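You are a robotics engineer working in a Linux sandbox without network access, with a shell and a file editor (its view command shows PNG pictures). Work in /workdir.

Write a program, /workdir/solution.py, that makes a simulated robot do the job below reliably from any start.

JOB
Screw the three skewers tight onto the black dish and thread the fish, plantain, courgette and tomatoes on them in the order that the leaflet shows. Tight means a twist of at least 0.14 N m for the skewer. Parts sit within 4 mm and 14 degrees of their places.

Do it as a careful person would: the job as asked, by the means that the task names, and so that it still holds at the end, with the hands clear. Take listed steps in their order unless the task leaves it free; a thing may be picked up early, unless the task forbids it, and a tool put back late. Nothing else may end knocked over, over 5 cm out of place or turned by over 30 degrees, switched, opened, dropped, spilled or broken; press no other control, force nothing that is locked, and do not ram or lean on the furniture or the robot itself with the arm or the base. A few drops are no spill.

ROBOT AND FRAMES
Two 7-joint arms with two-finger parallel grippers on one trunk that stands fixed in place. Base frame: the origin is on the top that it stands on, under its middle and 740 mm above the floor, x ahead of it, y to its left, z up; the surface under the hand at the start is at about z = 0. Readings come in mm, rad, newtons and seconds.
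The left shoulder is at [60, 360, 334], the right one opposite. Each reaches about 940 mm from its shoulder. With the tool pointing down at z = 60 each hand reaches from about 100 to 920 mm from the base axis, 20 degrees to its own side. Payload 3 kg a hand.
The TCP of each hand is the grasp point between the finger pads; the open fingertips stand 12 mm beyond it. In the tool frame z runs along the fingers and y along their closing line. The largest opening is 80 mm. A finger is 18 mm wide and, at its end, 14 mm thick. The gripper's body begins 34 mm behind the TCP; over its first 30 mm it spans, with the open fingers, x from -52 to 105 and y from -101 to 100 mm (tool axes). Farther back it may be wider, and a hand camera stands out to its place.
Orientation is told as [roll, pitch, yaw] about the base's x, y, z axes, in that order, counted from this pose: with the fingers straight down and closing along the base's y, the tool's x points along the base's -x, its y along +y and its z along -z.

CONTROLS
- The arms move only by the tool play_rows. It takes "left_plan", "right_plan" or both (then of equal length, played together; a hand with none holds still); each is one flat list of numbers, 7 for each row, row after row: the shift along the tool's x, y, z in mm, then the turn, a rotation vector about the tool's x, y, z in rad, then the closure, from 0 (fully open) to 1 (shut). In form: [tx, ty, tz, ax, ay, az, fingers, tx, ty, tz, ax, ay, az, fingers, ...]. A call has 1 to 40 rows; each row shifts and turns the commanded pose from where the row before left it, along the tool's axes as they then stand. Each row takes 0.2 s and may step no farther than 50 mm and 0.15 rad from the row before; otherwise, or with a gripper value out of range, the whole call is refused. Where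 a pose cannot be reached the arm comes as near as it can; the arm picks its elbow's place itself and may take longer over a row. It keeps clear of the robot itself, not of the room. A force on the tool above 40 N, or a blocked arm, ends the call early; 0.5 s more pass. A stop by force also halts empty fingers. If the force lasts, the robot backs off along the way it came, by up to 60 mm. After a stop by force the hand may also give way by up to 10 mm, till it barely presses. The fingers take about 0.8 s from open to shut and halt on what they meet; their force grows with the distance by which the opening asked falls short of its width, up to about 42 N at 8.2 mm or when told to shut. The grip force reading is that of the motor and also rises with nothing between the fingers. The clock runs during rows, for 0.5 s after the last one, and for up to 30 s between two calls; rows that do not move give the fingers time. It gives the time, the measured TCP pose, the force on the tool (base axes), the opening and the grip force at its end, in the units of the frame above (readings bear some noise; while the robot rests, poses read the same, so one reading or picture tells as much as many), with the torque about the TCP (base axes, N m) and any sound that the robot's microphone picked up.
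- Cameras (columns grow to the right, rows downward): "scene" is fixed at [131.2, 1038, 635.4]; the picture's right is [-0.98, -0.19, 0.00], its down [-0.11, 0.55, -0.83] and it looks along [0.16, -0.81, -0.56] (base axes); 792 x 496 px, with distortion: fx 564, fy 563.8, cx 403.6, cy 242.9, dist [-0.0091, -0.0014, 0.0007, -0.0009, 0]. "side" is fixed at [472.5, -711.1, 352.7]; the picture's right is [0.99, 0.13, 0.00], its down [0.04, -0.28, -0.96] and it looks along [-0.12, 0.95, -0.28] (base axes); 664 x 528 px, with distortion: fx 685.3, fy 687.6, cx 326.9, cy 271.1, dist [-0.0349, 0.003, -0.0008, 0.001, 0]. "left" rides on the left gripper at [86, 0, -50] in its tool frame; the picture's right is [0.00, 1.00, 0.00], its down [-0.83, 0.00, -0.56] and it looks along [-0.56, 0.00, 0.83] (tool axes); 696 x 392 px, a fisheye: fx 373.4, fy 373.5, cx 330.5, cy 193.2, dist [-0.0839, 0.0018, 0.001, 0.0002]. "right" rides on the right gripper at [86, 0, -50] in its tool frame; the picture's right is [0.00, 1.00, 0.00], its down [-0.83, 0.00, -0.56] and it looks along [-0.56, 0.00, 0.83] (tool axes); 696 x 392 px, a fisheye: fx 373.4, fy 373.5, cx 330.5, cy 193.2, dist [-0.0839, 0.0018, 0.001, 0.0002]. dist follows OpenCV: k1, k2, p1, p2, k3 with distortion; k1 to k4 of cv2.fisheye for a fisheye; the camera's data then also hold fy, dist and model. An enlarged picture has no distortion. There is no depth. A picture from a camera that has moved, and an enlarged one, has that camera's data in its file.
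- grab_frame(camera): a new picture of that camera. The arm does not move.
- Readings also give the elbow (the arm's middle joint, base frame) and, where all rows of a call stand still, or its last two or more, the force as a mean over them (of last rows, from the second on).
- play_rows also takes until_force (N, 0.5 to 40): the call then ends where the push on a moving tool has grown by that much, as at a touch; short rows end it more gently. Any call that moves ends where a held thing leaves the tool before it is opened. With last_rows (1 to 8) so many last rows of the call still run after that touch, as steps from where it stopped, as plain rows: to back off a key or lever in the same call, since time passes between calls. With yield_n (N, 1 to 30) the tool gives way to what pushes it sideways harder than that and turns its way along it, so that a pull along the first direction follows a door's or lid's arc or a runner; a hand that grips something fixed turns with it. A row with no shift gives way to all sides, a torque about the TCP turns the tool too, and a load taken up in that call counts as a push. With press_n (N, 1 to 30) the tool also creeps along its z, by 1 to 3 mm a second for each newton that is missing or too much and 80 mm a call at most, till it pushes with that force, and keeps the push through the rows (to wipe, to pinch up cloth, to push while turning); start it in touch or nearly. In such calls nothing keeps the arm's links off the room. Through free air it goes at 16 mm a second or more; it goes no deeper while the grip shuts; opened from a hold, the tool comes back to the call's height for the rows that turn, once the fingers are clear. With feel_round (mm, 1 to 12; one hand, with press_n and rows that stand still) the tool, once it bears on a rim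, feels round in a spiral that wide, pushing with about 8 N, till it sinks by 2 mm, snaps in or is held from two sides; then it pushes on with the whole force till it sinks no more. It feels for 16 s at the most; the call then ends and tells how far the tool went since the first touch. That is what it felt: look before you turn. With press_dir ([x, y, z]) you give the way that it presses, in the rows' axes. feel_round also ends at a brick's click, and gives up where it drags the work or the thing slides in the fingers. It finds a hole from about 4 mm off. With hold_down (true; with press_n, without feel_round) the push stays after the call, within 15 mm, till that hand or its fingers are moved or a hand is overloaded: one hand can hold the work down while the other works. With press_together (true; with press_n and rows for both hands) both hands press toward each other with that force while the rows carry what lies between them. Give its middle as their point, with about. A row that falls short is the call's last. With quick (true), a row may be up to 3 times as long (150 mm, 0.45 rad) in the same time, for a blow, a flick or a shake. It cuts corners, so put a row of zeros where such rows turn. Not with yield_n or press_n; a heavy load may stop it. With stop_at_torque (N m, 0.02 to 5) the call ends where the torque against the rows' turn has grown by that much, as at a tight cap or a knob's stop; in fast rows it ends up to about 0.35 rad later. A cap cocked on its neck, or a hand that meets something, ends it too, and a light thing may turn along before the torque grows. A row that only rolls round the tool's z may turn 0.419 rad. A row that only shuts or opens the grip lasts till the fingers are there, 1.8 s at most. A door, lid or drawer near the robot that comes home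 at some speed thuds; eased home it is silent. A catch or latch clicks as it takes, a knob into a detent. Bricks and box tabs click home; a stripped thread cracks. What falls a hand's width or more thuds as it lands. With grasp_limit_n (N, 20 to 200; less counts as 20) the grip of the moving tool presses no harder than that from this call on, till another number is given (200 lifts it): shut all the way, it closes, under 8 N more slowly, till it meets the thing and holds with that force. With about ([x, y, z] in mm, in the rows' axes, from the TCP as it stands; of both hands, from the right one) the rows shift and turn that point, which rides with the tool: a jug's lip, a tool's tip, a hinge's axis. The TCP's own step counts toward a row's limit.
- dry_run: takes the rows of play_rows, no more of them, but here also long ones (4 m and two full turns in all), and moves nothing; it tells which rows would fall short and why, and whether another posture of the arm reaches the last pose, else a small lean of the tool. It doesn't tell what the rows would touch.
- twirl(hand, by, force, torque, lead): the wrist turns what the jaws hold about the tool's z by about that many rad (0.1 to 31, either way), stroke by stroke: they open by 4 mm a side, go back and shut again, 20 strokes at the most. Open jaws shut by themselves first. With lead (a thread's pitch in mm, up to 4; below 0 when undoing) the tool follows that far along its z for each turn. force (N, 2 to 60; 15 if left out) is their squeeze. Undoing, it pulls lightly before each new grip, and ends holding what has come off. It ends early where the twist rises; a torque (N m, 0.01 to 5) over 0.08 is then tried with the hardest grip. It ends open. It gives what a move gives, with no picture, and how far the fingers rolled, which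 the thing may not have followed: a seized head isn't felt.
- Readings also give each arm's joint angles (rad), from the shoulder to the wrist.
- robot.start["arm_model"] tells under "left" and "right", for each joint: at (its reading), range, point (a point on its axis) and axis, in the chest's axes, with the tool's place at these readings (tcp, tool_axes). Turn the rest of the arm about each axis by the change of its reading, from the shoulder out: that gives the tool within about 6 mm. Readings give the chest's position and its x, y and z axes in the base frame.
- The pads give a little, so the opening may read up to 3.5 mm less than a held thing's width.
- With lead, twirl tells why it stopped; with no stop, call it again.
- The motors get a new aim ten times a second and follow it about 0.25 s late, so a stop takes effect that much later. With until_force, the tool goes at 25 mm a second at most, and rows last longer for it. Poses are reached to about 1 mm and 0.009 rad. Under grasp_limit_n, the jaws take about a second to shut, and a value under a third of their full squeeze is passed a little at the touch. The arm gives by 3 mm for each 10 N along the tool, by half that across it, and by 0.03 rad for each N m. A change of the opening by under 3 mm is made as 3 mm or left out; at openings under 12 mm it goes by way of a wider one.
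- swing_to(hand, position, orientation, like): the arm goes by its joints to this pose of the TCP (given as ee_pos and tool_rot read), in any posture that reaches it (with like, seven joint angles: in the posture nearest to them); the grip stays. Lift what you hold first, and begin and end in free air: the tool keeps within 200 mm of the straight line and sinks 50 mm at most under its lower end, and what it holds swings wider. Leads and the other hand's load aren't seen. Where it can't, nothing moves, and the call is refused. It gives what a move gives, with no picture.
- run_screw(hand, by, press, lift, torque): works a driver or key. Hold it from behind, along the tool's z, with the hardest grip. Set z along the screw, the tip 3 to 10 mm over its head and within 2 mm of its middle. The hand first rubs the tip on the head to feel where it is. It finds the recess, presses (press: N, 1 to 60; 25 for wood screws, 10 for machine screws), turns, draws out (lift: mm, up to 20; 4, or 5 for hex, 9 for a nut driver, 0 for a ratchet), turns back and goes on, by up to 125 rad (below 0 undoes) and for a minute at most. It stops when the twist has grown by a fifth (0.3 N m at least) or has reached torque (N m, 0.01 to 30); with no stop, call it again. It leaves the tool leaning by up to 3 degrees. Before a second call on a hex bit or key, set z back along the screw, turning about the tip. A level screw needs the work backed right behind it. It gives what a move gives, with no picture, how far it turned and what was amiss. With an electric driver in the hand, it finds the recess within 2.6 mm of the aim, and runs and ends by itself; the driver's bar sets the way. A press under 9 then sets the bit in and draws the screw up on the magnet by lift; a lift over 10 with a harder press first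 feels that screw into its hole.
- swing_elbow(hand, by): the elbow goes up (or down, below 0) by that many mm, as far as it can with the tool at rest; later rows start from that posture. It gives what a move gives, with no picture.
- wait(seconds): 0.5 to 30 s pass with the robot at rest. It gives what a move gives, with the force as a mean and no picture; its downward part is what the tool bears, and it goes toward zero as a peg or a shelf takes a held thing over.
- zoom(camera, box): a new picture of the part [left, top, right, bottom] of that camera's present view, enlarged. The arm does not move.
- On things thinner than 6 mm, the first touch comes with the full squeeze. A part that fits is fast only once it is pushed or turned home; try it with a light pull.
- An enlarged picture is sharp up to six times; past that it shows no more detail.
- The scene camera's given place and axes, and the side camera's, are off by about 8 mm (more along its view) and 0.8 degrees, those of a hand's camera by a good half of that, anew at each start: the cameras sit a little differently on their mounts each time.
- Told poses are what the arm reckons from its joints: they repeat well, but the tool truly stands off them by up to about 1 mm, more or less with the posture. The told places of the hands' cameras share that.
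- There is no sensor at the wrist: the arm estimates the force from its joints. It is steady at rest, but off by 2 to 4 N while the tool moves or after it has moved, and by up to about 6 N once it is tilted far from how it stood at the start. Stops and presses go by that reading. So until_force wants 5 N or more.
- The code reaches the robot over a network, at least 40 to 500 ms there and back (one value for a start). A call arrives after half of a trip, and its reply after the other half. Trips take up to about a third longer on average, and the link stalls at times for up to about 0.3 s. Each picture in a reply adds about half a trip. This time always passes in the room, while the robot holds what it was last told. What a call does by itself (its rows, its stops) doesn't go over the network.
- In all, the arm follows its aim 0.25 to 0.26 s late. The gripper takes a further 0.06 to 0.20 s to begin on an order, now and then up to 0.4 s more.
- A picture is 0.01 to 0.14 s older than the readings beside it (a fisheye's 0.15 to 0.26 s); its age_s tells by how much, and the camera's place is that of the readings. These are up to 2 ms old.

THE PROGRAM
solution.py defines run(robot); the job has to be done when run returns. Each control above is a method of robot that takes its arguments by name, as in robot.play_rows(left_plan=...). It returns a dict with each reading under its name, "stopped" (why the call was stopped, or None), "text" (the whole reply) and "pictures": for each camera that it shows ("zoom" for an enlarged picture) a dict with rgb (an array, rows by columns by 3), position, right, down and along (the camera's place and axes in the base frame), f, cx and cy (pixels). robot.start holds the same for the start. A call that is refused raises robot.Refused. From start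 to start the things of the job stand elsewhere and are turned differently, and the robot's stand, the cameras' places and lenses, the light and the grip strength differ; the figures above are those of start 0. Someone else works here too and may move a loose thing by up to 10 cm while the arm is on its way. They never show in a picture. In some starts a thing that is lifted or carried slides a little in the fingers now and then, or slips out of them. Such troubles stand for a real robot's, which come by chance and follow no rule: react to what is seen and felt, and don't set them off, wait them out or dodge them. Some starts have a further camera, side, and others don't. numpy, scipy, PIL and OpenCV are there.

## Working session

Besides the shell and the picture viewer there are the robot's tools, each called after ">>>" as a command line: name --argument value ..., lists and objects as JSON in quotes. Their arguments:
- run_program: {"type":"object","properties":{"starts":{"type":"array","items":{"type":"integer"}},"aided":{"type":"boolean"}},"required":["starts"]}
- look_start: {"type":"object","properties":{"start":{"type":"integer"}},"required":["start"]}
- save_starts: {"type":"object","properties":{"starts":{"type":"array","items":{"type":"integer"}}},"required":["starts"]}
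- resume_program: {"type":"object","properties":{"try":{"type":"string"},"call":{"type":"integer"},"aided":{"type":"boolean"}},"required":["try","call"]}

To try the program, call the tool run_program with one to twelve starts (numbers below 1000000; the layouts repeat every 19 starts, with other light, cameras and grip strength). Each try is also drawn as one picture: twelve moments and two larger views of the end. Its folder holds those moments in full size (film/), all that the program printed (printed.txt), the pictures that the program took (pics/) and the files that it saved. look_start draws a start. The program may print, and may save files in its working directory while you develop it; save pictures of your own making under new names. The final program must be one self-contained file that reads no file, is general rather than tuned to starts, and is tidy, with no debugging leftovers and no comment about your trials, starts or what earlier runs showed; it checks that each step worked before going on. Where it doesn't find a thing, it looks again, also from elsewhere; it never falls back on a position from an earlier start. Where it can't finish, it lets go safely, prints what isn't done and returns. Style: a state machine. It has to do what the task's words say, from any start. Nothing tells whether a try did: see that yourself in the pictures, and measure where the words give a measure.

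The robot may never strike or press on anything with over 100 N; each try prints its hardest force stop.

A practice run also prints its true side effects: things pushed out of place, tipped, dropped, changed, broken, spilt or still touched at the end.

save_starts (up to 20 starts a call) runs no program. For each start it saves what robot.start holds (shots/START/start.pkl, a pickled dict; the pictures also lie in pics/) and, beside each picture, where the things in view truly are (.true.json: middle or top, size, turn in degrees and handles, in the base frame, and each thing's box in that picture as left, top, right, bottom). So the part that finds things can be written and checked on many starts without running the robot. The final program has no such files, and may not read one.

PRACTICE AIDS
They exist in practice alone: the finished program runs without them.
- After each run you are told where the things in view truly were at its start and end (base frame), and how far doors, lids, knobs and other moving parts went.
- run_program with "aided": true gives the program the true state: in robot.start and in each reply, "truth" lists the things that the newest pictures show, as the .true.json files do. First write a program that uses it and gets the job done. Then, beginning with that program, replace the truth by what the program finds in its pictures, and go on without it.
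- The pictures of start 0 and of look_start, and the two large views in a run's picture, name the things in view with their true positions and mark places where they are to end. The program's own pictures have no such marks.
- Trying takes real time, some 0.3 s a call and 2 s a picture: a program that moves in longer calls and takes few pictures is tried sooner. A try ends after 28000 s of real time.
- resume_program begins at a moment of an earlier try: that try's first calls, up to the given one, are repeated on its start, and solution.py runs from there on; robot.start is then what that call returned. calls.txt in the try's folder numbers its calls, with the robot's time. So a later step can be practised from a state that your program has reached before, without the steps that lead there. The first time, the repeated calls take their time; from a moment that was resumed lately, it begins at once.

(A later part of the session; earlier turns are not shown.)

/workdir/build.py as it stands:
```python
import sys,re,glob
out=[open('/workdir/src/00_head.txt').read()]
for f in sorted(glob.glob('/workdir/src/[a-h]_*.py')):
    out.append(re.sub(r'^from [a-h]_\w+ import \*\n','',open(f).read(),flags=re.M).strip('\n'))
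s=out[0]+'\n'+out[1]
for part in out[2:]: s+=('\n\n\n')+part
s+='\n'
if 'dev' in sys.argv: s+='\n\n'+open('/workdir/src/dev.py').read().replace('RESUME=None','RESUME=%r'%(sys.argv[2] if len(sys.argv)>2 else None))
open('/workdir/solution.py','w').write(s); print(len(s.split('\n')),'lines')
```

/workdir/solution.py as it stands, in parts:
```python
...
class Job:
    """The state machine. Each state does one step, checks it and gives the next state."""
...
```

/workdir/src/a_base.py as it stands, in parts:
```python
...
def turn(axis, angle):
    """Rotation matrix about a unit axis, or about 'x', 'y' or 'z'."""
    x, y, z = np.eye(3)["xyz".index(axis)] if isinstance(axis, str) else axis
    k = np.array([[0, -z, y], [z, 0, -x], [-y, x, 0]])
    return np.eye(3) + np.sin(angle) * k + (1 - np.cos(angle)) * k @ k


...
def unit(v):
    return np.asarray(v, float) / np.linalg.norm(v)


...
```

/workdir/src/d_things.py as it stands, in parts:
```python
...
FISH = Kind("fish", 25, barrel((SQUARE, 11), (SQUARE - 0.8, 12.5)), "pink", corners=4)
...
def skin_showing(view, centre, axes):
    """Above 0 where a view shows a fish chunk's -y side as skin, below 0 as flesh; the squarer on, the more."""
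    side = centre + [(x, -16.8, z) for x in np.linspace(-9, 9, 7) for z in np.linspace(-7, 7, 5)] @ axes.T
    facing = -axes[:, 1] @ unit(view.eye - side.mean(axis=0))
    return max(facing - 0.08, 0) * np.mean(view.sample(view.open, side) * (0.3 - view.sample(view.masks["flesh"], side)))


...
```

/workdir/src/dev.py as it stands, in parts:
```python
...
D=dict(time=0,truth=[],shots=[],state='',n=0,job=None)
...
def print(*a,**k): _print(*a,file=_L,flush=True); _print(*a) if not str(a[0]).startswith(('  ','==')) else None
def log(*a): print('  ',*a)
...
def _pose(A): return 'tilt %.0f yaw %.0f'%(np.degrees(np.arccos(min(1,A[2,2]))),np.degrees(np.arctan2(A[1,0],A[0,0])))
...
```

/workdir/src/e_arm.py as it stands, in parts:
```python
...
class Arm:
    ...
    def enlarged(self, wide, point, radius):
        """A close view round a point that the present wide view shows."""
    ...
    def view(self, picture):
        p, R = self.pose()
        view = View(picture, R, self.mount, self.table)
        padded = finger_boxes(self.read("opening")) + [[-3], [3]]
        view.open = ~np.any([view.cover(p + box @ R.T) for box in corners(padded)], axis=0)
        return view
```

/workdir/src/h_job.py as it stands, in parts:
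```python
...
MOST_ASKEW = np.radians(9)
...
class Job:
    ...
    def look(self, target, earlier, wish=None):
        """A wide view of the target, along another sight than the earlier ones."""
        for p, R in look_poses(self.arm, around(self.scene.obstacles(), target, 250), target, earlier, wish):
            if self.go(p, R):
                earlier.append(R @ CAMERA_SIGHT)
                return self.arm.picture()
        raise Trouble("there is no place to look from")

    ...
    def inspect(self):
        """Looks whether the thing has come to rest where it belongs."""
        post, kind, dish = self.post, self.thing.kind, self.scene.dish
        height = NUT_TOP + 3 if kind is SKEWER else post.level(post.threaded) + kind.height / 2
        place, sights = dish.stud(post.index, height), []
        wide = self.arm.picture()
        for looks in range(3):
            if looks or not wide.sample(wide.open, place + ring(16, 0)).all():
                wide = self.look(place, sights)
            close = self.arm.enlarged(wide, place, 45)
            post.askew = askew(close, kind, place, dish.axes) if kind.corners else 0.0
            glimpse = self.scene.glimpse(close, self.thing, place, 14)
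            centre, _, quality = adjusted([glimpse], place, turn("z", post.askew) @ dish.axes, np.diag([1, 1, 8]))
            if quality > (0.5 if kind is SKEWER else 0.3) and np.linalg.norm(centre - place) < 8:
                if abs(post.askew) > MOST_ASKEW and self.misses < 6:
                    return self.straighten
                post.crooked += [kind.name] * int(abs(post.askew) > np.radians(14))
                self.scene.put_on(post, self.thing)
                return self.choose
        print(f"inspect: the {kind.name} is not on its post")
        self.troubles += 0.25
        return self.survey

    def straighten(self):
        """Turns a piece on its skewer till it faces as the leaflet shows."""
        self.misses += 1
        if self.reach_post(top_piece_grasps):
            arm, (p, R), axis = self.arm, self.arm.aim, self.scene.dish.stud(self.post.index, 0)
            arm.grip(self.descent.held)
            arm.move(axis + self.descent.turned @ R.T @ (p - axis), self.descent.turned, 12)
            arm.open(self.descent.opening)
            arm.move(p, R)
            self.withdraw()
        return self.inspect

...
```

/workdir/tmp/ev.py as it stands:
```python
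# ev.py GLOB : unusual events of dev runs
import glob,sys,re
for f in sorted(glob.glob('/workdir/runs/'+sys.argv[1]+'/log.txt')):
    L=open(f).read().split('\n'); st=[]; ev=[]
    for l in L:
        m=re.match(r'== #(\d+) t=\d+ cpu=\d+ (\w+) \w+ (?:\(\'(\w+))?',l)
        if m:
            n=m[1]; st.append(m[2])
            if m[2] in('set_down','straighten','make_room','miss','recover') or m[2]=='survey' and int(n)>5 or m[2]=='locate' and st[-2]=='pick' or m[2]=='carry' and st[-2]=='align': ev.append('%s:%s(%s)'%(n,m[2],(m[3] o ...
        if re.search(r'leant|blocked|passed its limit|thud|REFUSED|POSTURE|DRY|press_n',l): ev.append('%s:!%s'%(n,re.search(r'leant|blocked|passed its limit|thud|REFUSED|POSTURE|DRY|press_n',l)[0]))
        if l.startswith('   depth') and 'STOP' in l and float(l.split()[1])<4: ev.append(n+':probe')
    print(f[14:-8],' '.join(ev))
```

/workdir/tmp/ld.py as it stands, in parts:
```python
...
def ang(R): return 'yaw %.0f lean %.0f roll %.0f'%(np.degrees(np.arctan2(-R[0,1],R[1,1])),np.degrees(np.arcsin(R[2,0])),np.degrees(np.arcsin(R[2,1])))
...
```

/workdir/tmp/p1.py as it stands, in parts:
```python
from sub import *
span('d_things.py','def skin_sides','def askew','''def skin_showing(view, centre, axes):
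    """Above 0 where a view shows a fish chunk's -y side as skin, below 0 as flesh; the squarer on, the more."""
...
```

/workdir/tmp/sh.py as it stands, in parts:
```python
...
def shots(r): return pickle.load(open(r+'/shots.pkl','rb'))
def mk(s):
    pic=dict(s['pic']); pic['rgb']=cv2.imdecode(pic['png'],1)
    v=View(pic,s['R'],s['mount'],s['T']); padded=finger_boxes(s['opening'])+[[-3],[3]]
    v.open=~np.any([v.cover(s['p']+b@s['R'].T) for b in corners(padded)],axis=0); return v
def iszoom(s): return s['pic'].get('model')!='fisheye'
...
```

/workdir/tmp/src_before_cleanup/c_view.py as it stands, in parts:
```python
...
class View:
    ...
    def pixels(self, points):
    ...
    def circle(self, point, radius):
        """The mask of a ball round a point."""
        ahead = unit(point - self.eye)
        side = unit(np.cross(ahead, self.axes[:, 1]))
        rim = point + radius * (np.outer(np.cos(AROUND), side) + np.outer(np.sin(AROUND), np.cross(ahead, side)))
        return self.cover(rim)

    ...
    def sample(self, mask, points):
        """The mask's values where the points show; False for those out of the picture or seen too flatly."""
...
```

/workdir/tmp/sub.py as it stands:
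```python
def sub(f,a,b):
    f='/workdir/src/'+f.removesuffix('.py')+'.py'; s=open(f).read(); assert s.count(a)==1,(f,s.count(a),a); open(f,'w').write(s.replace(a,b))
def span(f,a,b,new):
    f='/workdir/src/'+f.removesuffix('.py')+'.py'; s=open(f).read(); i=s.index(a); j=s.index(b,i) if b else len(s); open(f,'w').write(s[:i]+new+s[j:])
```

```bash
cd /workdir/tmp; export OMP_NUM_THREADS=1; cat > p2.py <<'EOF'
from sub import *
sub('d_things.py','''    return max(facing - 0.08, 0) * np.mean(view.sample(view.open, side) * (0.3 - view.sample(view.masks["flesh"], side)))
''','''    shown, flesh = view.sample(view.open, side), view.sample(view.masks["flesh"], side)
    return max(facing - 0.08, 0) * np.mean(shown * (0.3 - flesh))
''')
sub('h_job.py','''                if abs(post.askew) > MOST_ASKEW and self.misses < 6:
''','''                if kind is FISH:
                    post.askew += self.find_skin(close, centre)
                if abs(post.askew) > MOST_ASKEW and self.misses < 6:
''')
sub('h_job.py','''    def straighten(self):
''','''    def find_skin(self, view, centre):
        """The angle from the side on which the threaded fish should have its skin to the side that has it."""
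        views, sights = [view], [unit(centre - view.eye)]
        for angle in np.radians([0, 90, -90, 180]):
            axes = turn("z", self.post.askew + angle) @ self.scene.dish.axes
            showing = sum(skin_showing(view, centre, axes) for view in views)
            if -0.08 < showing < 0.03:
                views.append(self.arm.enlarged(self.look(centre, sights, -axes[:, 1]), centre, 45))
                showing += skin_showing(views[-1], centre, axes)
            if showing > -0.08:
                return angle
        return 0.0

    def straighten(self):
''')
EOF
python p2.py; cd ..; cat tmp/x.sh; ls runs/061_start121/st_06* | head -20; cat src/dev.py | head -130
```

```text
#!/bin/bash
cd /workdir; f=$(ls /workdir/runs/$1/st_$(printf %04d $2)_*.pkl | tail -1); echo $f; python build.py dev $f; [ -n "$3" ] && cat $3 >> solution.py; true
runs/061_start121/st_0605_thread.pkl
runs/061_start121/st_0620_inspect.pkl
runs/061_start121/st_0624_choose.pkl
runs/061_start121/st_0624_locate.pkl
runs/061_start121/st_0633_pick.pkl
runs/061_start121/st_0643_carry.pkl
runs/061_start121/st_0645_align.pkl
runs/061_start121/st_0651_thread.pkl
runs/061_start121/st_0662_inspect.pkl
runs/061_start121/st_0666_choose.pkl
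runs/061_start121/st_0666_locate.pkl
runs/061_start121/st_0675_pick.pkl
runs/061_start121/st_0685_carry.pkl
runs/061_start121/st_0687_align.pkl
runs/061_start121/st_0693_thread.pkl
# ---- development hooks
import pickle,time as _t,os,glob,sys as _sys
RESUME=None
np.set_printoptions(suppress=True,precision=2,linewidth=200)
D=dict(time=0,truth=[],shots=[],state='',n=0,job=None)
def _kind(n): return {k.name:k for k in (*KINDS,SKEWER)}[n]
class _P(pickle.Pickler):
    def persistent_id(s,o):
        if isinstance(o,Kind): return ('kind',o.name)
        if isinstance(o,Proxy): return ('robot',)
        if isinstance(o,type) and o.__name__ in('Job','Arm','Scene','Dish','WoodenBoard','BlueBoard','Post','Thing','Descent','Kinematics'): return ('class',o.__name__)
        if isinstance(o,dict) and 'pictures' in o: return ('reading',{k:v for k,v in o.items() if k not in('pictures','truth')})
class _U(pickle.Unpickler):
    def persistent_load(s,p): return _kind(p[1]) if p[0]=='kind' else D['robot'] if p[0]=='robot' else globals()[p[1]] if p[0]=='class' else p[1]
_L=open('log.txt','a')
_print=print
def print(*a,**k): _print(*a,file=_L,flush=True); _print(*a) if not str(a[0]).startswith(('  ','==')) else None
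def log(*a): print('  ',*a)
class Proxy:
    def __init__(s,r): s.r=r; s.start=r.start; s.Refused=r.Refused
    def __getattr__(s,n):
        def f(**k):
            D['n']+=1
            try: r=getattr(s.r,n)(**k)
            except s.Refused as e: log('REFUSED',n,str(e)[:80],np.round(k.get('position',0))); raise
            D['time']=r.get('time',D['time'])
            if r.get('pictures'):
                T=r.get('truth') or []; D['truth']=T['things'] if isinstance(T,dict) else T
            h=k.get('hand') or ('left' if 'left_plan' in k else 'right')
            extra=[l for l in r['text'].split('\n') if not l.startswith(('left','right','chest','time','stopped','head','hardest','stops so'))] if n in('twirl','play_rows','swing_to','wait') else []
            if n=='swing_to' and not r.get('stopped') and np.abs(np.array(r[h+'_joint angles'])-k['like']).max()>0.2: log('POSTURE',np.array(r[h+'_joint angles']),np.array(k['like']))
            if n=='dry_run':
                if 'every row is in reach' not in r['text']: log('DRY',r['text'][:300])
                return r
            if r.get('stopped') or any(extra) or any(x in k for x in('until_force','stop_at_torque','grasp_limit_n','press_n')) and len(k.get(h+'_plan',[]))!=14:
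                log('#%d'%D['n'],n,{a:b for a,b in k.items() if a in('until_force','stop_at_torque','grasp_limit_n','press_n')},r[h+'_ee_pos'],'F',r[h+'_force'],'Tz',r[h+'_ft_torque'][2],'op',r[h+'_opening'],r[h+'_gripper_force'],(r['stopped'] or '')[:110].replace('the force on the tool changed by as much as was asked; the commanded pose now lies on the row','TOUCH'),' | '.join(extra)[:300])
            return r
        return f
def truth_of(kind,c):
    T=[t for t in D['truth'] if kind.name in t['name'] and t['size'][0]<60]
    if not T: return ''
    def cen(t): return np.array(t['centre'],float)-([0,0,54] if kind is SKEWER else 0)
    t=min(T,key=lambda t:np.linalg.norm(cen(t)-c)); return 'err %s tilt %s yaw %s'%((c-cen(t)).round(1),t['tilt'],t['yaw'])
def _pose(A): return 'tilt %.0f yaw %.0f'%(np.degrees(np.arccos(min(1,A[2,2]))),np.degrees(np.arctan2(A[1,0],A[0,0])))
_adj=adjusted
def adjusted(g,c,A,*a,**k):
    r=_adj(g,c,A,*a,**k); who=_sys._getframe(1).f_code.co_name
    if who not in('fit_piece','<listcomp>','slide'): log(who,g[0].kind.name,r[0].round(1),'d',(r[0]-c).round(1),_pose(r[1]),'q %.2f'%r[2],'||',truth_of(g[0].kind,r[0]))
    return r
_fp=fit_piece
def fit_piece(g):
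    r=_fp(g); log('fit',len(g),r[0].round(1),_pose(r[1]),'q %.2f'%r[2],'||',truth_of(g[0].kind,r[0])); return r
_fl=fit_lying
def fit_lying(v,n):
    r=_fl(v,n); log('lying',r[0].round(1),r[1][:,2].round(2),'q %.2f'%r[2],'||',truth_of(SKEWER,r[0]+54*r[1][:,2]-54*UP)); return r
_rf=Dish.refitted
def _refitted(s,*a):
    d,q=_rf(s,*a); log('dish',d.numbers.round(3),'d',(d.numbers-s.numbers).round(2),'q %.2f'%q); return d,q
Dish.refitted=_refitted
_cal=Job.calibrate
def _calibrate(s,arm,v):
    _cal(s,arm,v); log('calibrated',arm.side,arm.mount[:3],np.degrees(arm.mount[3:]),'swell %.2f'%arm.swell,s.scene.dish.numbers,[(t['centre'],t['yaw']) for t in D['truth'] if 'dish' in t['name']])
Job.calibrate=_calibrate
_beg=Job.begin
def _begin(s,d):
    r=_beg(s,d)
    if r: d=s.descent; log('descent',d.arm.side,d.p.round(),'yaw %.0f lean %.0f roll %.0f'%(np.degrees(np.arctan2(-d.R[0,1],d.R[1,1])),np.degrees(np.arcsin(d.R[2,0])),np.degrees(np.arcsin(d.R[2,1]))),d.held and (d.held.centre.round(1),d.held.axes[:,2].round(2)))
    else: log('no descent')
    return r
Job.begin=_begin
_view=Arm.view
def _v(s,pic):
    v=_view(s,pic); j=D['job']; q={k:x for k,x in pic.items() if k!='rgb'}; q['png']=cv2.imencode('.png',pic['rgb'])[1]
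    D['shots'].append(dict(state=D['state'],n=D['n'],hand=s.side,pic=q,p=s.pose()[0],R=s.pose()[1],mount=s.mount,T=s.table,swell=s.swell,opening=float(s.read('opening')),truth=D['truth'],kind=j.thing and j.thing.kind.name,
        thing=j.thing and (j.thing.centre,j.thing.axes),held=j.held and (j.held.centre,j.held.axes),dish=j.scene.dish and j.scene.dish.numbers,post=j.post and (j.post.index,j.post.threaded)))
    return v
Arm.view=_v
_ease=Arm.ease_shut
def _e(s,*a):
    n=D['n']; _ease(s,*a); log('eased',D['n']-n,'%.1f'%a[0],'%.2f'%(80-80*s.closure),s.read('opening'),s.read('gripper_force'))
Arm.ease_shut=_e
_slide=Job.slide
def _s(s):
    r=_slide(s); c=s.held_pose()[0]; log('slide %.1f'%r,'grip',s.arm.read('opening'),s.arm.read('gripper_force'),truth_of(s.held.kind,c)); return r
Job.slide=_s
_feel=Arm.feel
def _f(s,p,R,step=3,**k):
    r=_feel(s,p,R,step,**k); j=D['job']
    if D['state']=='thread' and j.held and 'until_force' in k: log('depth %.1f'%(TIP-j.mouth()[2]),'off',(j.mouth()-j.scene.dish.stud(j.post.index,0))[:2].round(1),'STOP' if r else '')
    return r
Arm.feel=_f
_ask=askew
def askew(v,k,c,A):
    r=_ask(v,k,c,A); log('askew %.0f'%np.degrees(r),'dish %.0f'%np.degrees(np.arctan2(A[1,0],A[0,0])),truth_of(k,c)); return r
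_kn=knurl
def knurl(v,c):
    k=_kn(v,c); log('knurl','%.2f'%np.cos(k-D.get('k',k)).mean(),[t['yaw'] for t in D['truth'] if np.linalg.norm(np.array(t['centre'][:2])-c[:2])<6 and t['centre'][2]>50]); D['k']=k; return k
def peek(s,tag):
    if not D['truth']: return
    D['robot'].grab_frame(camera='scene'); log('TRUTH',tag,[(t['centre'],t['yaw'],t['tilt']) for t in D['truth'] if np.linalg.norm(np.array(t['centre'][:2])-s.scene.dish.stud(s.post.index,0)[:2])<25])
_tw=Arm.twirl
def _twirl(s,a):
    r=_tw(s,a); peek(D['job'],'twirl'); return r
Arm.twirl=_twirl
def _wrap(name):
    f=getattr(Job,name)
    def g(s):
        D['state']=name
        with open('st_%04d_%s.pkl'%(D['n'],name),'wb') as o: _P(o).dump(s)
        print('== #%d t=%.0f cpu=%.0f %s %s %s'%(D['n'],D['time'],_t.process_time(),name,s.arm.side,(s.thing.kind.name,s.thing.centre.round(),s.post and s.post.index) if s.thing else ''),flush=True)
        r=f(s)
        if name in('tighten','inspect'): peek(s,name)
        if name=='survey': log([(t.kind.name[:4],*t.centre[:2].round().astype(int).tolist()) for t in s.scene.loose])
        return r
    g.__name__=name; setattr(Job,name,g)
for _n in [n for n in 'start survey choose locate pick miss make_room carry align set_down seat screw tighten thread inspect straighten recover finish report push_down raise_skewer review'.split() if hasattr(Job,n)]: _wrap(_n)
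def run(robot):
    D['robot']=robot=Proxy(robot)
    try:
        if RESUME:
            job=_U(open(RESUME,'rb')).load(); n,state=os.path.basename(RESUME)[3:-4].split('_',1); D['n']=int(n)
        else: job,state=Job(robot),'start'
        if RESUME: _sys.path.insert(0,'/workdir/tmp'); __import__('up').upgrade(job)
        D['job']=job; job.run(getattr(job,state))
    finally: pickle.dump(D['shots'],open('shots.pkl','wb'))
```

```bash
cd /workdir; cat tmp/e_skewers.py; cat > tmp/e_stop.py <<'EOF'

Job.choose=lambda s: None
EOF
tmp/x.sh 061_start121 620 tmp/e_stop.py; tail -3 solution.py; ls runs | tail -5
```

```text
_choose_all=Job.choose
def _choose_sk(s):
    if all(p.tight for p in s.scene.posts): return None
    return _choose_all(s)
_choose_sk.__name__='choose'; Job.choose=_choose_sk
/workdir/runs/061_start121/st_0620_inspect.pkl
2170 lines
    finally: pickle.dump(D['shots'],open('shots.pkl','wb'))

Job.choose=lambda s: None
060_start0
061_start104
061_start105
061_start110
061_start121
```

>>> resume_program --try "061_start121" --call 620 --aided true

```text
start 121: the program ran to its end; ended at 1146 s after 8 calls; force stops 0; side effects: none; picture: runs/062_start121/film.png
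truly, at the start (base frame, mm): skewer dish middle [314.0, -216.0, 15.0], turned -87.0 degrees; plantain slice middle [185.0, -299.0, 11.0], turned 158.0 degrees; fish chunk middle [437.0, -156.0, 13.0], turned -111.0 degrees; courgette slice middle [526.0, -420.0, 9.0], turned -44.0 degrees; cherry tomato middle [513.0, -560.0, 14.0], turned 44.0 degrees; courgette slice middle [491.0, -331.0, 9.0], turned -87.0 degrees; cherry tomato middle [185.0, -528.0, 14.0], turned -178.0 degrees; plantain slice middle [452.0, -236.0, 11.0], turned 176.0 degrees; fish chunk middle [153.0, -55.0, 18.0], turned -108.0 degrees; fish chunk middle [155.0, 75.0, 25.0], turned -68.0 degrees; courgette slice middle [289.0, -608.0, 9.0], turned -128.0 degrees; cherry tomato middle [511.0, -172.0, 14.0], turned -128.0 degrees; plantain slice middle [454.0, 202.0, 11.0], turned 126.0 degrees; skewer middle [280.0, -545.0, 85.0], turned -90.0 degrees; skewer middle [355.0, -545.0, 85.0], turned -90.0 degrees; skewer middle [430.0, -545.0, 85.0], turned -90.0 degrees
truly, at the end (base frame, mm): skewer dish middle [316.0, -213.0, 15.0], turned -90.0 degrees; plantain slice middle [448.0, -68.0, 11.0], turned -126.0 degrees; fish chunk middle [316.0, -275.0, 49.0], turned -85.0 degrees; courgette slice middle [526.0, -420.0, 9.0], turned -44.0 degrees; cherry tomato middle [513.0, -560.0, 14.0], turned 44.0 degrees; courgette slice middle [457.0, -285.0, 9.0], turned -54.0 degrees; cherry tomato middle [185.0, -528.0, 14.0], turned -178.0 degrees; plantain slice middle [452.0, -236.0, 11.0], turned 176.0 degrees; fish chunk middle [153.0, -55.0, 18.0], turned -108.0 degrees; fish chunk middle [315.0, -126.0, 70.0], turned -8.0 degrees; courgette slice middle [289.0, -608.0, 9.0], turned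 -128.0 degrees; cherry tomato middle [511.0, -172.0, 14.0], turned -128.0 degrees; plantain slice middle [316.0, -125.0, 47.0], turned 54.0 degrees; skewer middle [315.0, -125.0, 91.0], turned 1.0 degrees; skewer middle [315.0, -200.0, 91.0], turned -16.0 degrees; skewer middle [316.0, -275.0, 91.0], turned -71.0 degrees
```

```bash
cd /workdir; cat runs/062_start121/log.txt; cat runs/062_start121/printed.txt; tail -12 runs/062_start121/calls.txt | cut -c1-200; grep -n "def find_skin" -A14 src/h_job.py
```

```text
== #620 t=0 cpu=1 inspect right ('fish', array([156.,  76.,  26.]), 0)
   askew -9 dish -89 err [ 0.7 -1.   0. ] tilt 0 yaw -8.0
   inspect fish [ 315.1 -125.3   68.8] d [-0.7  1.8 -1.2] tilt 0 yaw -98 q 0.80 || err [ 0.1  0.7 -1.2] tilt 0 yaw -8.0
   TRUTH inspect [([315.0, -126.0, 70.0], -8.0, 0), ([316.0, -125.0, 47.0], 54.0, 0), ([315.0, -125.0, 91.0], 1.0, 0)]
617 1133.3 s play_rows
618 1134.5 s play_rows
619 1136.2 s play_rows
620 1137.3 s play_rows
621 1138.5 s wait
622 1138.8 s grab_frame
623 1139.1 s zoom
624 1143.5 s swing_to
625 1144.7 s wait
626 1144.9 s grab_frame
627 1145.3 s zoom
628 1145.7 s grab_frame
616:    def find_skin(self, view, centre):
617-        """The angle from the side on which the threaded fish should have its skin to the side that has it."""
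618-        views, sights = [view], [unit(centre - view.eye)]
619-        for angle in np.radians([0, 90, -90, 180]):
620-            axes = turn("z", self.post.askew + angle) @ self.scene.dish.axes
621-            showing = sum(skin_showing(view, centre, axes) for view in views)
622-            if -0.08 < showing < 0.03:
623-                views.append(self.arm.enlarged(self.look(centre, sights, -axes[:, 1]), centre, 45))
624-                showing += skin_showing(views[-1], centre, axes)
625-            if showing > -0.08:
626-                return angle
627-        return 0.0
628-
629-    def straighten(self):
630-        """Turns a piece on its skewer till it faces as the leaflet shows."""
```

```bash
cd /workdir/tmp; export OMP_NUM_THREADS=1; cat > q.py <<'EOF'
from ld import *
from sh import mk
S=shots('/workdir/runs/062_start121'); Z=[s for s in S if iszoom(s)]
c=np.array([315.1,-125.3,68.8]); tiles=[]
side = np.array([(x, -16.8, z) for x in np.linspace(-9, 9, 7) for z in np.linspace(-7, 7, 5)])
for s in Z:
    v=mk(s); im=v.rgb.copy(); print(unit(c-v.eye).round(2), ang(s['R']))
    for a in (0,90,-90,180):
        A=turn('z',np.radians(-98+a)); print(a, round(-A[:,1]@unit(v.eye-c+17*A[:,1]),2), round(skin_showing(v,c,A),3), v.sample(v.masks['flesh'],c+side@A.T).mean(), v.sample(v.open,c+side@A.T).mean())
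    A=turn('z',np.radians(-98))
    for x,y in v.pixels(c+side@A.T).round().astype(int): cv2.circle(im,(int(x),int(y)),1,(255,255,0),-1)
    tiles.append(cv2.resize(im,(350,350)))
cv2.imwrite('a.png',np.hstack(tiles)[...,::-1])
EOF
python q.py
```

```text
[-0.01  0.08 -1.  ] yaw 91 lean 45 roll 0
0 -0.09 -0.0 1.0 1.0
90 0.0 0.0 0.0 1.0
-90 -0.14 -0.0 1.0 1.0
180 -0.06 -0.0 0.8857142857142857 1.0
[ 0.27 -0.47 -0.84] yaw -60 lean 0 roll -0
0 0.27 -0.085 0.7428571428571429 1.0
90 -0.48 -0.0 1.0 1.0
-90 0.37 -0.187 0.9428571428571428 1.0
180 -0.39 -0.0 1.0 1.0
```

View /workdir/tmp/a.png

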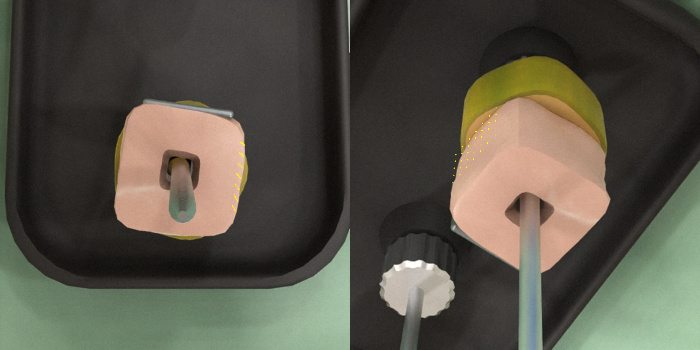

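```bash
cd /workdir/tmp; export OMP_NUM_THREADS=1; cat > p3.py <<'EOF'
from sub import *
sub('h_job.py','''            if -0.08 < showing < 0.03:
                views.append(self.arm.enlarged(self.look(centre, sights, -axes[:, 1]), centre, 45))
                showing += skin_showing(views[-1], centre, axes)
            if showing > -0.08:
''','''            for _ in range(2):
                if -0.1 < showing < 0.03:
                    views.append(self.arm.enlarged(self.look(centre, sights, -axes[:, 1]), centre, 45))
                    showing += skin_showing(views[-1], centre, axes)
            if showing > -0.05:
''')
sub('h_job.py','self.find_skin(close, centre)','self.find_skin(close, np.r_[centre[:2], height])')
sub('dev.py','_kn=knurl\n','''_sk=skin_showing
def skin_showing(v,c,A):
    r=_sk(v,c,A)
    if D['state']=='inspect': log('skin %.3f'%r,'facing %.2f'%(-A[:,1]@unit(v.eye-c+17*A[:,1])),_pose(A))
    return r
_kn=knurl
''')
EOF
python p3.py; cd ..; tmp/x.sh 061_start121 620 tmp/e_stop.py
```

```text
/workdir/runs/061_start121/st_0620_inspect.pkl
2176 lines
```

>>> resume_program --try "061_start121" --call 620 --aided true

```text
start 121: the program ran to its end; ended at 1259 s after 76 calls; force stops 0; side effects: none; picture: runs/063_start121/film.png
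truly, at the start (base frame, mm): skewer dish middle [314.0, -216.0, 15.0], turned -87.0 degrees; plantain slice middle [185.0, -299.0, 11.0], turned 158.0 degrees; fish chunk middle [437.0, -156.0, 13.0], turned -111.0 degrees; courgette slice middle [526.0, -420.0, 9.0], turned -44.0 degrees; cherry tomato middle [513.0, -560.0, 14.0], turned 44.0 degrees; courgette slice middle [491.0, -331.0, 9.0], turned -87.0 degrees; cherry tomato middle [185.0, -528.0, 14.0], turned -178.0 degrees; plantain slice middle [452.0, -236.0, 11.0], turned 176.0 degrees; fish chunk middle [153.0, -55.0, 18.0], turned -108.0 degrees; fish chunk middle [155.0, 75.0, 25.0], turned -68.0 degrees; courgette slice middle [289.0, -608.0, 9.0], turned -128.0 degrees; cherry tomato middle [511.0, -172.0, 14.0], turned -128.0 degrees; plantain slice middle [454.0, 202.0, 11.0], turned 126.0 degrees; skewer middle [280.0, -545.0, 85.0], turned -90.0 degrees; skewer middle [355.0, -545.0, 85.0], turned -90.0 degrees; skewer middle [430.0, -545.0, 85.0], turned -90.0 degrees
truly, at the end (base frame, mm): skewer dish middle [316.0, -213.0, 15.0], turned -90.0 degrees; plantain slice middle [448.0, -68.0, 11.0], turned -126.0 degrees; fish chunk middle [316.0, -275.0, 49.0], turned -85.0 degrees; courgette slice middle [526.0, -420.0, 9.0], turned -44.0 degrees; cherry tomato middle [513.0, -560.0, 14.0], turned 44.0 degrees; courgette slice middle [457.0, -285.0, 9.0], turned -54.0 degrees; cherry tomato middle [185.0, -528.0, 14.0], turned -178.0 degrees; plantain slice middle [452.0, -236.0, 11.0], turned 176.0 degrees; fish chunk middle [153.0, -55.0, 18.0], turned -108.0 degrees; fish chunk middle [316.0, -126.0, 70.0], turned -92.0 degrees; courgette slice middle [289.0, -608.0, 9.0],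 turned -128.0 degrees; cherry tomato middle [511.0, -172.0, 14.0], turned -128.0 degrees; plantain slice middle [316.0, -125.0, 47.0], turned 52.0 degrees; skewer middle [316.0, -125.0, 91.0], turned 0.0 degrees; skewer middle [316.0, -200.0, 91.0], turned -16.0 degrees; skewer middle [316.0, -275.0, 91.0], turned -71.0 degrees
```

```bash
cd /workdir; cat runs/063_start121/log.txt | cut -c1-170
```

```text
== #620 t=0 cpu=1 inspect right ('fish', array([156.,  76.,  26.]), 0)
   askew -9 dish -89 err [ 0.7 -1.   0. ] tilt 0 yaw -8.0
   inspect fish [ 315.1 -125.2   69. ] d [-0.6  1.9 -1. ] tilt 0 yaw -98 q 0.84 || err [ 0.1  0.8 -1. ] tilt 0 yaw -8.0
   skin -0.000 facing -0.09 tilt 0 yaw -98
   skin -0.102 facing 0.27 tilt 0 yaw -98
   skin 0.000 facing 0.00 tilt 0 yaw -8
   skin -0.000 facing -0.48 tilt 0 yaw -8
   skin 0.087 facing 0.37 tilt 0 yaw -8
   TRUTH inspect [([315.0, -126.0, 70.0], -8.0, 0), ([316.0, -125.0, 47.0], 54.0, 0), ([315.0, -125.0, 91.0], 1.0, 0)]
== #632 t=1152 cpu=1 straighten right ('fish', array([156.,  76.,  26.]), 0)
   descent right [ 316. -127.   76.] yaw 91 lean 75 roll 0 (array([0., 0., 0.]), array([ 0.97,  0.  , -0.26]))
   dish [ 316.07 -199.98    4.71] d [-0.35  0.57 -0.01] q 0.85
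   #639 play_rows {'until_force': 8} [316.8, -127.4, 75.7] F [2.0, -0.8, 1.5] Tz -0.23 op 44.6 0.2  
   eased 13 37.0 32.81 33.1 1.4
== #657 t=1200 cpu=2 inspect right ('fish', array([156.,  76.,  26.]), 0)
   askew 40 dish -90 err [-0.6 -0.5  0. ] tilt 0 yaw -51.0
   inspect fish [ 316.1 -125.8   66.1] d [-0.3  0.7 -3.9] tilt 0 yaw -50 q 0.83 || err [-0.9  0.2 -3.9] tilt 0 yaw -51.0
   skin -0.000 facing -0.23 tilt 0 yaw -50
   skin 0.000 facing 0.02 tilt 0 yaw -50
   skin 0.033 facing 0.19 tilt 0 yaw -50
   TRUTH inspect [([317.0, -126.0, 70.0], -51.0, 0), ([316.0, -125.0, 47.0], 53.0, 0), ([316.0, -125.0, 91.0], 0.0, 0)]
== #669 t=1210 cpu=3 straighten right ('fish', array([156.,  76.,  26.]), 0)
   descent right [ 316. -126.   76.] yaw 127 lean 75 roll 0 (array([0., 0., 0.]), array([ 0.97,  0.  , -0.26]))
   dish [ 316.01 -200.64    4.71] d [-0.06 -0.67  0.01] q 0.84
   #676 play_rows {'until_force': 8} [316.2, -127.5, 74.7] F [1.4, 0.2, -0.1] Tz -0.21 op 44.3 0.2  
   eased 7 35.5 33.37 33.4 1.6
== #688 t=1250 cpu=4 inspect right ('fish', array([156.,  76.,  26.]), 0)
   askew -1 dish -90 err [-0.1 -1.1  0. ] tilt 0 yaw -92.0
   inspect fish [ 316.6 -127.    65.6] d [ 0.7  0.2 -4.4] tilt 0 yaw -91 q 0.68 || err [ 0.6 -1.  -4.4] tilt 0 yaw -92.0
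   skin 0.003 facing 0.10 tilt 0 yaw -91
   skin 0.033 facing 0.21 tilt 0 yaw -91
   TRUTH inspect [([316.0, -126.0, 70.0], -92.0, 0), ([316.0, -125.0, 47.0], 52.0, 0), ([316.0, -125.0, 91.0], 0.0, 0)]
```

```bash
cd /workdir; python build.py dev
```

```text
2176 lines
```

>>> run_program --starts '[122,123,124,125,126,127]' --aided true

```text
start 122: the program ran to its end; ended at 1761 s after 875 calls; force stops 0; side effects: none; picture: runs/064_start122/film.png
truly, at the start (base frame, mm): skewer dish middle [362.0, -108.0, 15.0], turned -84.0 degrees; plantain slice middle [197.0, 13.0, 11.0], turned 159.0 degrees; fish chunk middle [166.0, 286.0, 13.0], turned -40.0 degrees; courgette slice middle [418.0, -515.0, 9.0], turned 65.0 degrees; cherry tomato middle [311.0, -368.0, 26.0], turned -125.0 degrees; courgette slice middle [193.0, -447.0, 9.0], turned 138.0 degrees; cherry tomato middle [503.0, -448.0, 14.0], turned 64.0 degrees; plantain slice middle [389.0, 141.0, 23.0], turned -166.0 degrees; fish chunk middle [274.0, 126.0, 25.0], turned 3.0 degrees; fish chunk middle [402.0, 296.0, 25.0], turned -39.0 degrees; courgette slice middle [479.0, -207.0, 9.0], turned 174.0 degrees; cherry tomato middle [182.0, -353.0, 14.0], turned -61.0 degrees; plantain slice middle [181.0, 164.0, 11.0], turned 131.0 degrees; skewer middle [280.0, -445.0, 85.0], turned -90.0 degrees; skewer middle [355.0, -445.0, 85.0], turned -90.0 degrees; skewer middle [430.0, -445.0, 85.0], turned -90.0 degrees
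truly, at the end (base frame, mm): skewer dish middle [364.0, -105.0, 15.0], turned -85.0 degrees; plantain slice middle [362.0, -92.0, 92.0], turned -13.0 degrees; fish chunk middle [363.0, -92.0, 115.0], turned -83.0 degrees; courgette slice middle [370.0, -168.0, 70.0], turned -180.0 degrees; cherry tomato middle [369.0, -167.0, 92.0], turned -156.0 degrees; courgette slice middle [355.0, -19.0, 91.0], turned -93.0 degrees; cherry tomato middle [362.0, -94.0, 67.0], turned 107.0 degrees; plantain slice middle [355.0, -19.0, 47.0], turned -156.0 degrees; fish chunk middle [370.0, -168.0, 49.0], turned -88.0 degrees; fish chunk middle [356.0, -19.0, 70.0], turned -85.0 degrees; courgette slice middle [362.0, -93.0, 45.0], turned -156.0 degrees; cherry tomato middle [356.0, -19.0, 113.0], turned -122.0 degrees; plantain slice middle [369.0, -168.0, 117.0], turned 59.0 degrees; skewer middle [369.0, -168.0, 91.0], turned -102.0 degrees; skewer middle [356.0, -18.0, 91.0], turned -27.0 degrees; skewer middle [363.0, -93.0, 91.0], turned -43.0 degrees

start 123: the program ran to its end; ended at 1290 s after 810 calls; force stops 0; side effects: none; picture: runs/064_start123/film.png
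truly, at the start (base frame, mm): skewer dish middle [306.0, 3.0, 15.0], turned -83.0 degrees; plantain slice middle [266.0, 293.0, 23.0], turned 100.0 degrees; fish chunk middle [257.0, 420.0, 19.0], turned -37.0 degrees; courgette slice middle [183.0, -84.0, 9.0], turned -11.0 degrees; cherry tomato middle [443.0, 1.0, 14.0], turned -127.0 degrees; courgette slice middle [507.0, -379.0, 9.0], turned -89.0 degrees; cherry tomato middle [294.0, -276.0, 26.0], turned 167.0 degrees; plantain slice middle [431.0, 443.0, 18.0], turned -26.0 degrees; fish chunk middle [440.0, 267.0, 25.0], turned 147.0 degrees; fish chunk middle [432.0, 193.0, 13.0], turned 49.0 degrees; courgette slice middle [224.0, -263.0, 9.0], turned 76.0 degrees; cherry tomato middle [322.0, -429.0, 14.0], turned 82.0 degrees; plantain slice middle [202.0, 229.0, 11.0], turned 23.0 degrees; skewer middle [295.0, -326.0, 85.0], turned -90.0 degrees; skewer middle [370.0, -326.0, 85.0], turned -90.0 degrees; skewer middle [445.0, -326.0, 85.0], turned -90.0 degrees
truly, at the end (base frame, mm): skewer dish middle [307.0, -2.0, 15.0], turned -84.0 degrees; plantain slice middle [314.0, -64.0, 117.0], turned -15.0 degrees; fish chunk middle [305.0, 9.0, 115.0], turned -89.0 degrees; courgette slice middle [313.0, -64.0, 70.0], turned -18.0 degrees; cherry tomato middle [304.0, 10.0, 67.0], turned -92.0 degrees; courgette slice middle [305.0, 10.0, 45.0], turned -15.0 degrees; cherry tomato middle [313.0, -64.0, 92.0], turned -122.0 degrees; plantain slice middle [305.0, 10.0, 92.0], turned 61.0 degrees; fish chunk middle [297.0, 85.0, 70.0], turned -80.0 degrees; fish chunk middle [313.0, -65.0, 49.0], turned -84.0 degrees; courgette slice middle [297.0, 85.0, 91.0], turned 100.0 degrees; cherry tomato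 middle [298.0, 85.0, 113.0], turned -178.0 degrees; plantain slice middle [297.0, 84.0, 47.0], turned -156.0 degrees; skewer middle [314.0, -65.0, 91.0], turned -111.0 degrees; skewer middle [297.0, 85.0, 91.0], turned -24.0 degrees; skewer middle [305.0, 10.0, 91.0], turned -27.0 degrees

start 124: the program ran to its end; ended at 1531 s after 823 calls; force stops 0; side effects: none; picture: runs/064_start124/film.png
truly, at the start (base frame, mm): skewer dish middle [395.0, -107.0, 15.0], turned -5.0 degrees; plantain slice middle [433.0, 270.0, 11.0], turned -128.0 degrees; fish chunk middle [267.0, 65.0, 25.0], turned 20.0 degrees; courgette slice middle [384.0, -233.0, 9.0], turned -13.0 degrees; cherry tomato middle [180.0, -404.0, 14.0], turned -114.0 degrees; courgette slice middle [469.0, -494.0, 9.0], turned 125.0 degrees; cherry tomato middle [503.0, -328.0, 14.0], turned 168.0 degrees; plantain slice middle [254.0, 312.0, 11.0], turned -109.0 degrees; fish chunk middle [433.0, 179.0, 25.0], turned -146.0 degrees; fish chunk middle [343.0, 120.0, 25.0], turned 11.0 degrees; courgette slice middle [525.0, -266.0, 9.0], turned -112.0 degrees; cherry tomato middle [367.0, -535.0, 14.0], turned -133.0 degrees; plantain slice middle [193.0, 238.0, 11.0], turned -166.0 degrees; skewer middle [241.0, -455.0, 85.0], turned -90.0 degrees; skewer middle [316.0, -456.0, 85.0], turned -90.0 degrees; skewer middle [391.0, -456.0, 85.0], turned -90.0 degrees
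truly, at the end (base frame, mm): skewer dish middle [395.0, -108.0, 15.0], turned -4.0 degrees; plantain slice middle [383.0, -107.0, 92.0], turned -76.0 degrees; fish chunk middle [307.0, -103.0, 70.0], turned 2.0 degrees; courgette slice middle [382.0, -107.0, 45.0], turned -22.0 degrees; cherry tomato middle [307.0, -103.0, 113.0], turned -31.0 degrees; courgette slice middle [458.0, -113.0, 70.0], turned -179.0 degrees; cherry tomato middle [457.0, -114.0, 92.0], turned 92.0 degrees; plantain slice middle [457.0, -113.0, 117.0], turned -78.0 degrees; fish chunk middle [382.0, -107.0, 115.0], turned -5.0 degrees; fish chunk middle [458.0, -113.0, 49.0], turned -7.0 degrees; courgette slice middle [309.0, -101.0, 91.0], turned -100.0 degrees; cherry tomato middle [382.0, -107.0, 67.0], turned 2.0 degrees; plantain slice middle [308.0, -102.0, 47.0], turned 64.0 degrees; skewer middle [457.0, -113.0, 91.0], turned -122.0 degrees; skewer middle [308.0, -102.0, 91.0], turned -38.0 degrees; skewer middle [383.0, -108.0, 91.0], turned -17.0 degrees

start 125: the program ran to its end; ended at 1552 s after 936 calls; force stops 0; side effects: none; picture: runs/064_start125/film.png
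truly, at the start (base frame, mm): skewer dish middle [327.0, -14.0, 15.0], turned -85.0 degrees; plantain slice middle [192.0, -64.0, 11.0], turned 29.0 degrees; fish chunk middle [335.0, 257.0, 25.0], turned -30.0 degrees; courgette slice middle [327.0, -242.0, 21.0], turned 84.0 degrees; cherry tomato middle [193.0, -163.0, 14.0], turned 0.0 degrees; courgette slice middle [186.0, -252.0, 9.0], turned -61.0 degrees; cherry tomato middle [521.0, -238.0, 14.0], turned -39.0 degrees; plantain slice middle [187.0, 33.0, 11.0], turned -147.0 degrees; fish chunk middle [218.0, 382.0, 13.0], turned 29.0 degrees; fish chunk middle [342.0, 394.0, 13.0], turned 5.0 degrees; courgette slice middle [210.0, -403.0, 9.0], turned -2.0 degrees; cherry tomato middle [489.0, -102.0, 14.0], turned 118.0 degrees; plantain slice middle [491.0, 162.0, 17.0], turned 53.0 degrees; skewer middle [269.0, -351.0, 85.0], turned -86.0 degrees; skewer middle [344.0, -346.0, 85.0], turned -86.0 degrees; skewer middle [419.0, -341.0, 85.0], turned -86.0 degrees
truly, at the end (base frame, mm): skewer dish middle [327.0, -14.0, 15.0], turned -86.0 degrees; plantain slice middle [332.0, -77.0, 117.0], turned 59.0 degrees; fish chunk middle [331.0, -76.0, 49.0], turned -86.0 degrees; courgette slice middle [326.0, -1.0, 45.0], turned 108.0 degrees; cherry tomato middle [326.0, -2.0, 67.0], turned 5.0 degrees; courgette slice middle [331.0, -77.0, 70.0], turned 96.0 degrees; cherry tomato middle [320.0, 72.0, 113.0], turned 12.0 degrees; plantain slice middle [320.0, 73.0, 47.0], turned -152.0 degrees; fish chunk middle [326.0, -2.0, 115.0], turned -85.0 degrees; fish chunk middle [320.0, 72.0, 70.0], turned -86.0 degrees; courgette slice middle [320.0, 74.0, 91.0], turned -177.0 degrees; cherry tomato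 middle [330.0, -76.0, 92.0], turned 104.0 degrees; plantain slice middle [326.0, -2.0, 92.0], turned -157.0 degrees; skewer middle [331.0, -76.0, 91.0], turned -96.0 degrees; skewer middle [320.0, 73.0, 91.0], turned 84.0 degrees; skewer middle [326.0, -2.0, 91.0], turned -24.0 degrees
carry: the fish has slipped out of the fingers
inspect: the fish is not on its post

start 126: the program ran to its end; ended at 1370 s after 800 calls; force stops 0; side effects: none; picture: runs/064_start126/film.png
truly, at the start (base frame, mm): skewer dish middle [287.0, -2.0, 15.0], turned -77.0 degrees; plantain slice middle [470.0, 111.0, 11.0], turned -82.0 degrees; fish chunk middle [328.0, 293.0, 25.0], turned -65.0 degrees; courgette slice middle [345.0, -426.0, 9.0], turned 96.0 degrees; cherry tomato middle [507.0, -357.0, 14.0], turned 25.0 degrees; courgette slice middle [189.0, -308.0, 9.0], turned 97.0 degrees; cherry tomato middle [337.0, -252.0, 26.0], turned -37.0 degrees; plantain slice middle [416.0, 415.0, 18.0], turned 122.0 degrees; fish chunk middle [270.0, 436.0, 13.0], turned 173.0 degrees; fish chunk middle [336.0, 390.0, 25.0], turned 1.0 degrees; courgette slice middle [489.0, -281.0, 21.0], turned -142.0 degrees; cherry tomato middle [485.0, 13.0, 14.0], turned -54.0 degrees; plantain slice middle [498.0, -68.0, 11.0], turned -45.0 degrees; skewer middle [295.0, -342.0, 85.0], turned -91.0 degrees; skewer middle [370.0, -343.0, 85.0], turned -91.0 degrees; skewer middle [445.0, -343.0, 85.0], turned -91.0 degrees
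truly, at the end (base frame, mm): skewer dish middle [287.0, -5.0, 15.0], turned -77.0 degrees; plantain slice middle [284.0, 7.0, 92.0], turned -77.0 degrees; fish chunk middle [268.0, 80.0, 70.0], turned -76.0 degrees; courgette slice middle [302.0, -65.0, 70.0], turned 160.0 degrees; cherry tomato middle [301.0, -66.0, 92.0], turned 83.0 degrees; courgette slice middle [267.0, 81.0, 91.0], turned -124.0 degrees; cherry tomato middle [268.0, 80.0, 113.0], turned -10.0 degrees; plantain slice middle [301.0, -65.0, 117.0], turned 64.0 degrees; fish chunk middle [285.0, 7.0, 115.0], turned -73.0 degrees; fish chunk middle [302.0, -66.0, 49.0], turned -78.0 degrees; courgette slice middle [285.0, 7.0, 45.0], turned -67.0 degrees; cherry tomato middle [284.0, 7.0, 67.0], turned -58.0 degrees; plantain slice middle [267.0, 80.0, 47.0], turned -3.0 degrees; skewer middle [302.0, -66.0, 91.0], turned -93.0 degrees; skewer middle [267.0, 80.0, 91.0], turned 87.0 degrees; skewer middle [285.0, 7.0, 91.0], turned -65.0 degrees

start 127: the program ran to its end; ended at 1198 s after 724 calls; force stops 0; side effects: grill plantain0 is still touched; picture: runs/064_start127/film.png
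truly, at the start (base frame, mm): skewer dish middle [335.0, 188.0, 15.0], turned -90.0 degrees; plantain slice middle [222.0, 345.0, 11.0], turned -75.0 degrees; fish chunk middle [225.0, 266.0, 13.0], turned 64.0 degrees; courgette slice middle [371.0, -35.0, 21.0], turned 136.0 degrees; cherry tomato middle [524.0, 79.0, 14.0], turned 117.0 degrees; courgette slice middle [361.0, -207.0, 9.0], turned 90.0 degrees; cherry tomato middle [190.0, -21.0, 14.0], turned -114.0 degrees; plantain slice middle [187.0, 417.0, 11.0], turned 112.0 degrees; fish chunk middle [422.0, 353.0, 18.0], turned -168.0 degrees; fish chunk middle [494.0, 502.0, 19.0], turned 7.0 degrees; courgette slice middle [448.0, 285.0, 9.0], turned 139.0 degrees; cherry tomato middle [185.0, -165.0, 14.0], turned 172.0 degrees; plantain slice middle [203.0, 567.0, 11.0], turned 116.0 degrees; skewer middle [280.0, -145.0, 85.0], turned -90.0 degrees; skewer middle [355.0, -145.0, 85.0], turned -90.0 degrees; skewer middle [430.0, -145.0, 85.0], turned -90.0 degrees
truly, at the end (base frame, mm): skewer dish middle [339.0, 184.0, 15.0], turned -91.0 degrees; plantain slice middle [245.0, 367.0, 223.0], turned -75.0 degrees; fish chunk middle [548.0, 1.0, 13.0], turned 29.0 degrees; courgette slice middle [338.0, 196.0, 45.0], turned 155.0 degrees; cherry tomato middle [339.0, 196.0, 67.0], turned 113.0 degrees; courgette slice middle [341.0, 271.0, 91.0], turned 25.0 degrees; cherry tomato middle [190.0, -21.0, 14.0], turned -114.0 degrees; plantain slice middle [187.0, 417.0, 11.0], turned 112.0 degrees; fish chunk middle [337.0, 122.0, 49.0], turned -92.0 degrees; fish chunk middle [341.0, 271.0, 70.0], turned -93.0 degrees; courgette slice middle [338.0, 122.0, 70.0], turned 107.0 degrees; cherry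 tomato middle [338.0, 121.0, 92.0], turned -146.0 degrees; plantain slice middle [340.0, 272.0, 47.0], turned 128.0 degrees; skewer middle [339.0, 196.0, 91.0], turned -63.0 degrees; skewer middle [340.0, 271.0, 91.0], turned 56.0 degrees; skewer middle [338.0, 121.0, 91.0], turned -77.0 degrees
set_down: there is no room for the plantain
set_down: there is no room for the plantain
set_down: there is no room for the plantain
set_down: there is no room for the plantain
set_down: there is no room for the plantain
set_down: there is no room for the plantain
set_down: there is no room for the plantain
set_down: there is no room for the plantain
set_down: there is no room for the plantain
set_down: there is no room for the plantain
set_down: there is no room for the plantain
set_down: there is no room for the plantain
set_down: there is no room for the plantain
set_down: there is no room for the plantain
set_down: there is no room for the plantain
set_down: there is no room for the plantain
set_down: there is no room for the plantain
set_down: there is no room for the plantain
set_down: there is no room for the plantain
set_down: there is no room for the plantain
Not done: skewer 1 lacks tomato.
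Not done: skewer 2 lacks plantain, fish.
Not done: skewer 3 lacks plantain.
```

```bash
cd /workdir; grep -n "set_down" runs/064_start127/log.txt | head -3; n=$(grep -n "set_down" runs/064_start127/log.txt | head -1 | cut -d: -f1); sed -n "$((n-28)),$((n+14))p" runs/064_start127/log.txt | cut -c1-200; tail -12 runs/064_start127/log.txt | cut -c1-200
```

```text
28:== #107 t=152 cpu=17 set_down left ('fish', array([144., 229.,  13.]), None)
270:== #543 t=965 cpu=46 set_down left ('fish', array([495., 501.,  18.]), 0)
358:== #705 t=1175 cpu=58 set_down left ('plantain', array([223., 345.,  11.]), 1)
   no descent
   no descent
set_down: there is no room for the plantain
== #723 t=1197 cpu=60 recover left ('plantain', array([223., 345.,  11.]), 1)
== #724 t=1198 cpu=60 set_down left ('plantain', array([223., 345.,  11.]), 1)
   no descent
   no descent
set_down: there is no room for the plantain
== #724 t=1198 cpu=60 report left ('plantain', array([223., 345.,  11.]), 1)
Not done: skewer 1 lacks tomato.
Not done: skewer 2 lacks plantain, fish.
Not done: skewer 3 lacks plantain.sed: -e expression #1, char 5: invalid usage of line address 0
```

```bash
cd /workdir; export OMP_NUM_THREADS=1; python tmp/ev.py '064*' | cut -c1-220 | head -70
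```

```text
064_start122 499:!thud 745:set_down(fish) 826:set_down(toma)
064_start123 177:!POSTURE 299:set_down(plan) 410:!POSTURE 578:!POSTURE
064_start124 161:!press_n 770:set_down(toma)
064_start125 177:!POSTURE 321:!thud 393:locate(fish) 716:!POSTURE 807:recover(fish) 825:survey(fish) 825:!POSTURE 880:set_down(fish)
064_start126 324:!POSTURE
064_start127 2:!POSTURE 2:!POSTURE 78:locate(fish) 107:set_down(fish) 389:!thud 543:set_down(fish) 705:set_down(plan) 705:recover(plan) 706:set_down(plan) 706:recover(plan) 707:set_down(plan) 707:recover(plan) 708:set_do
```

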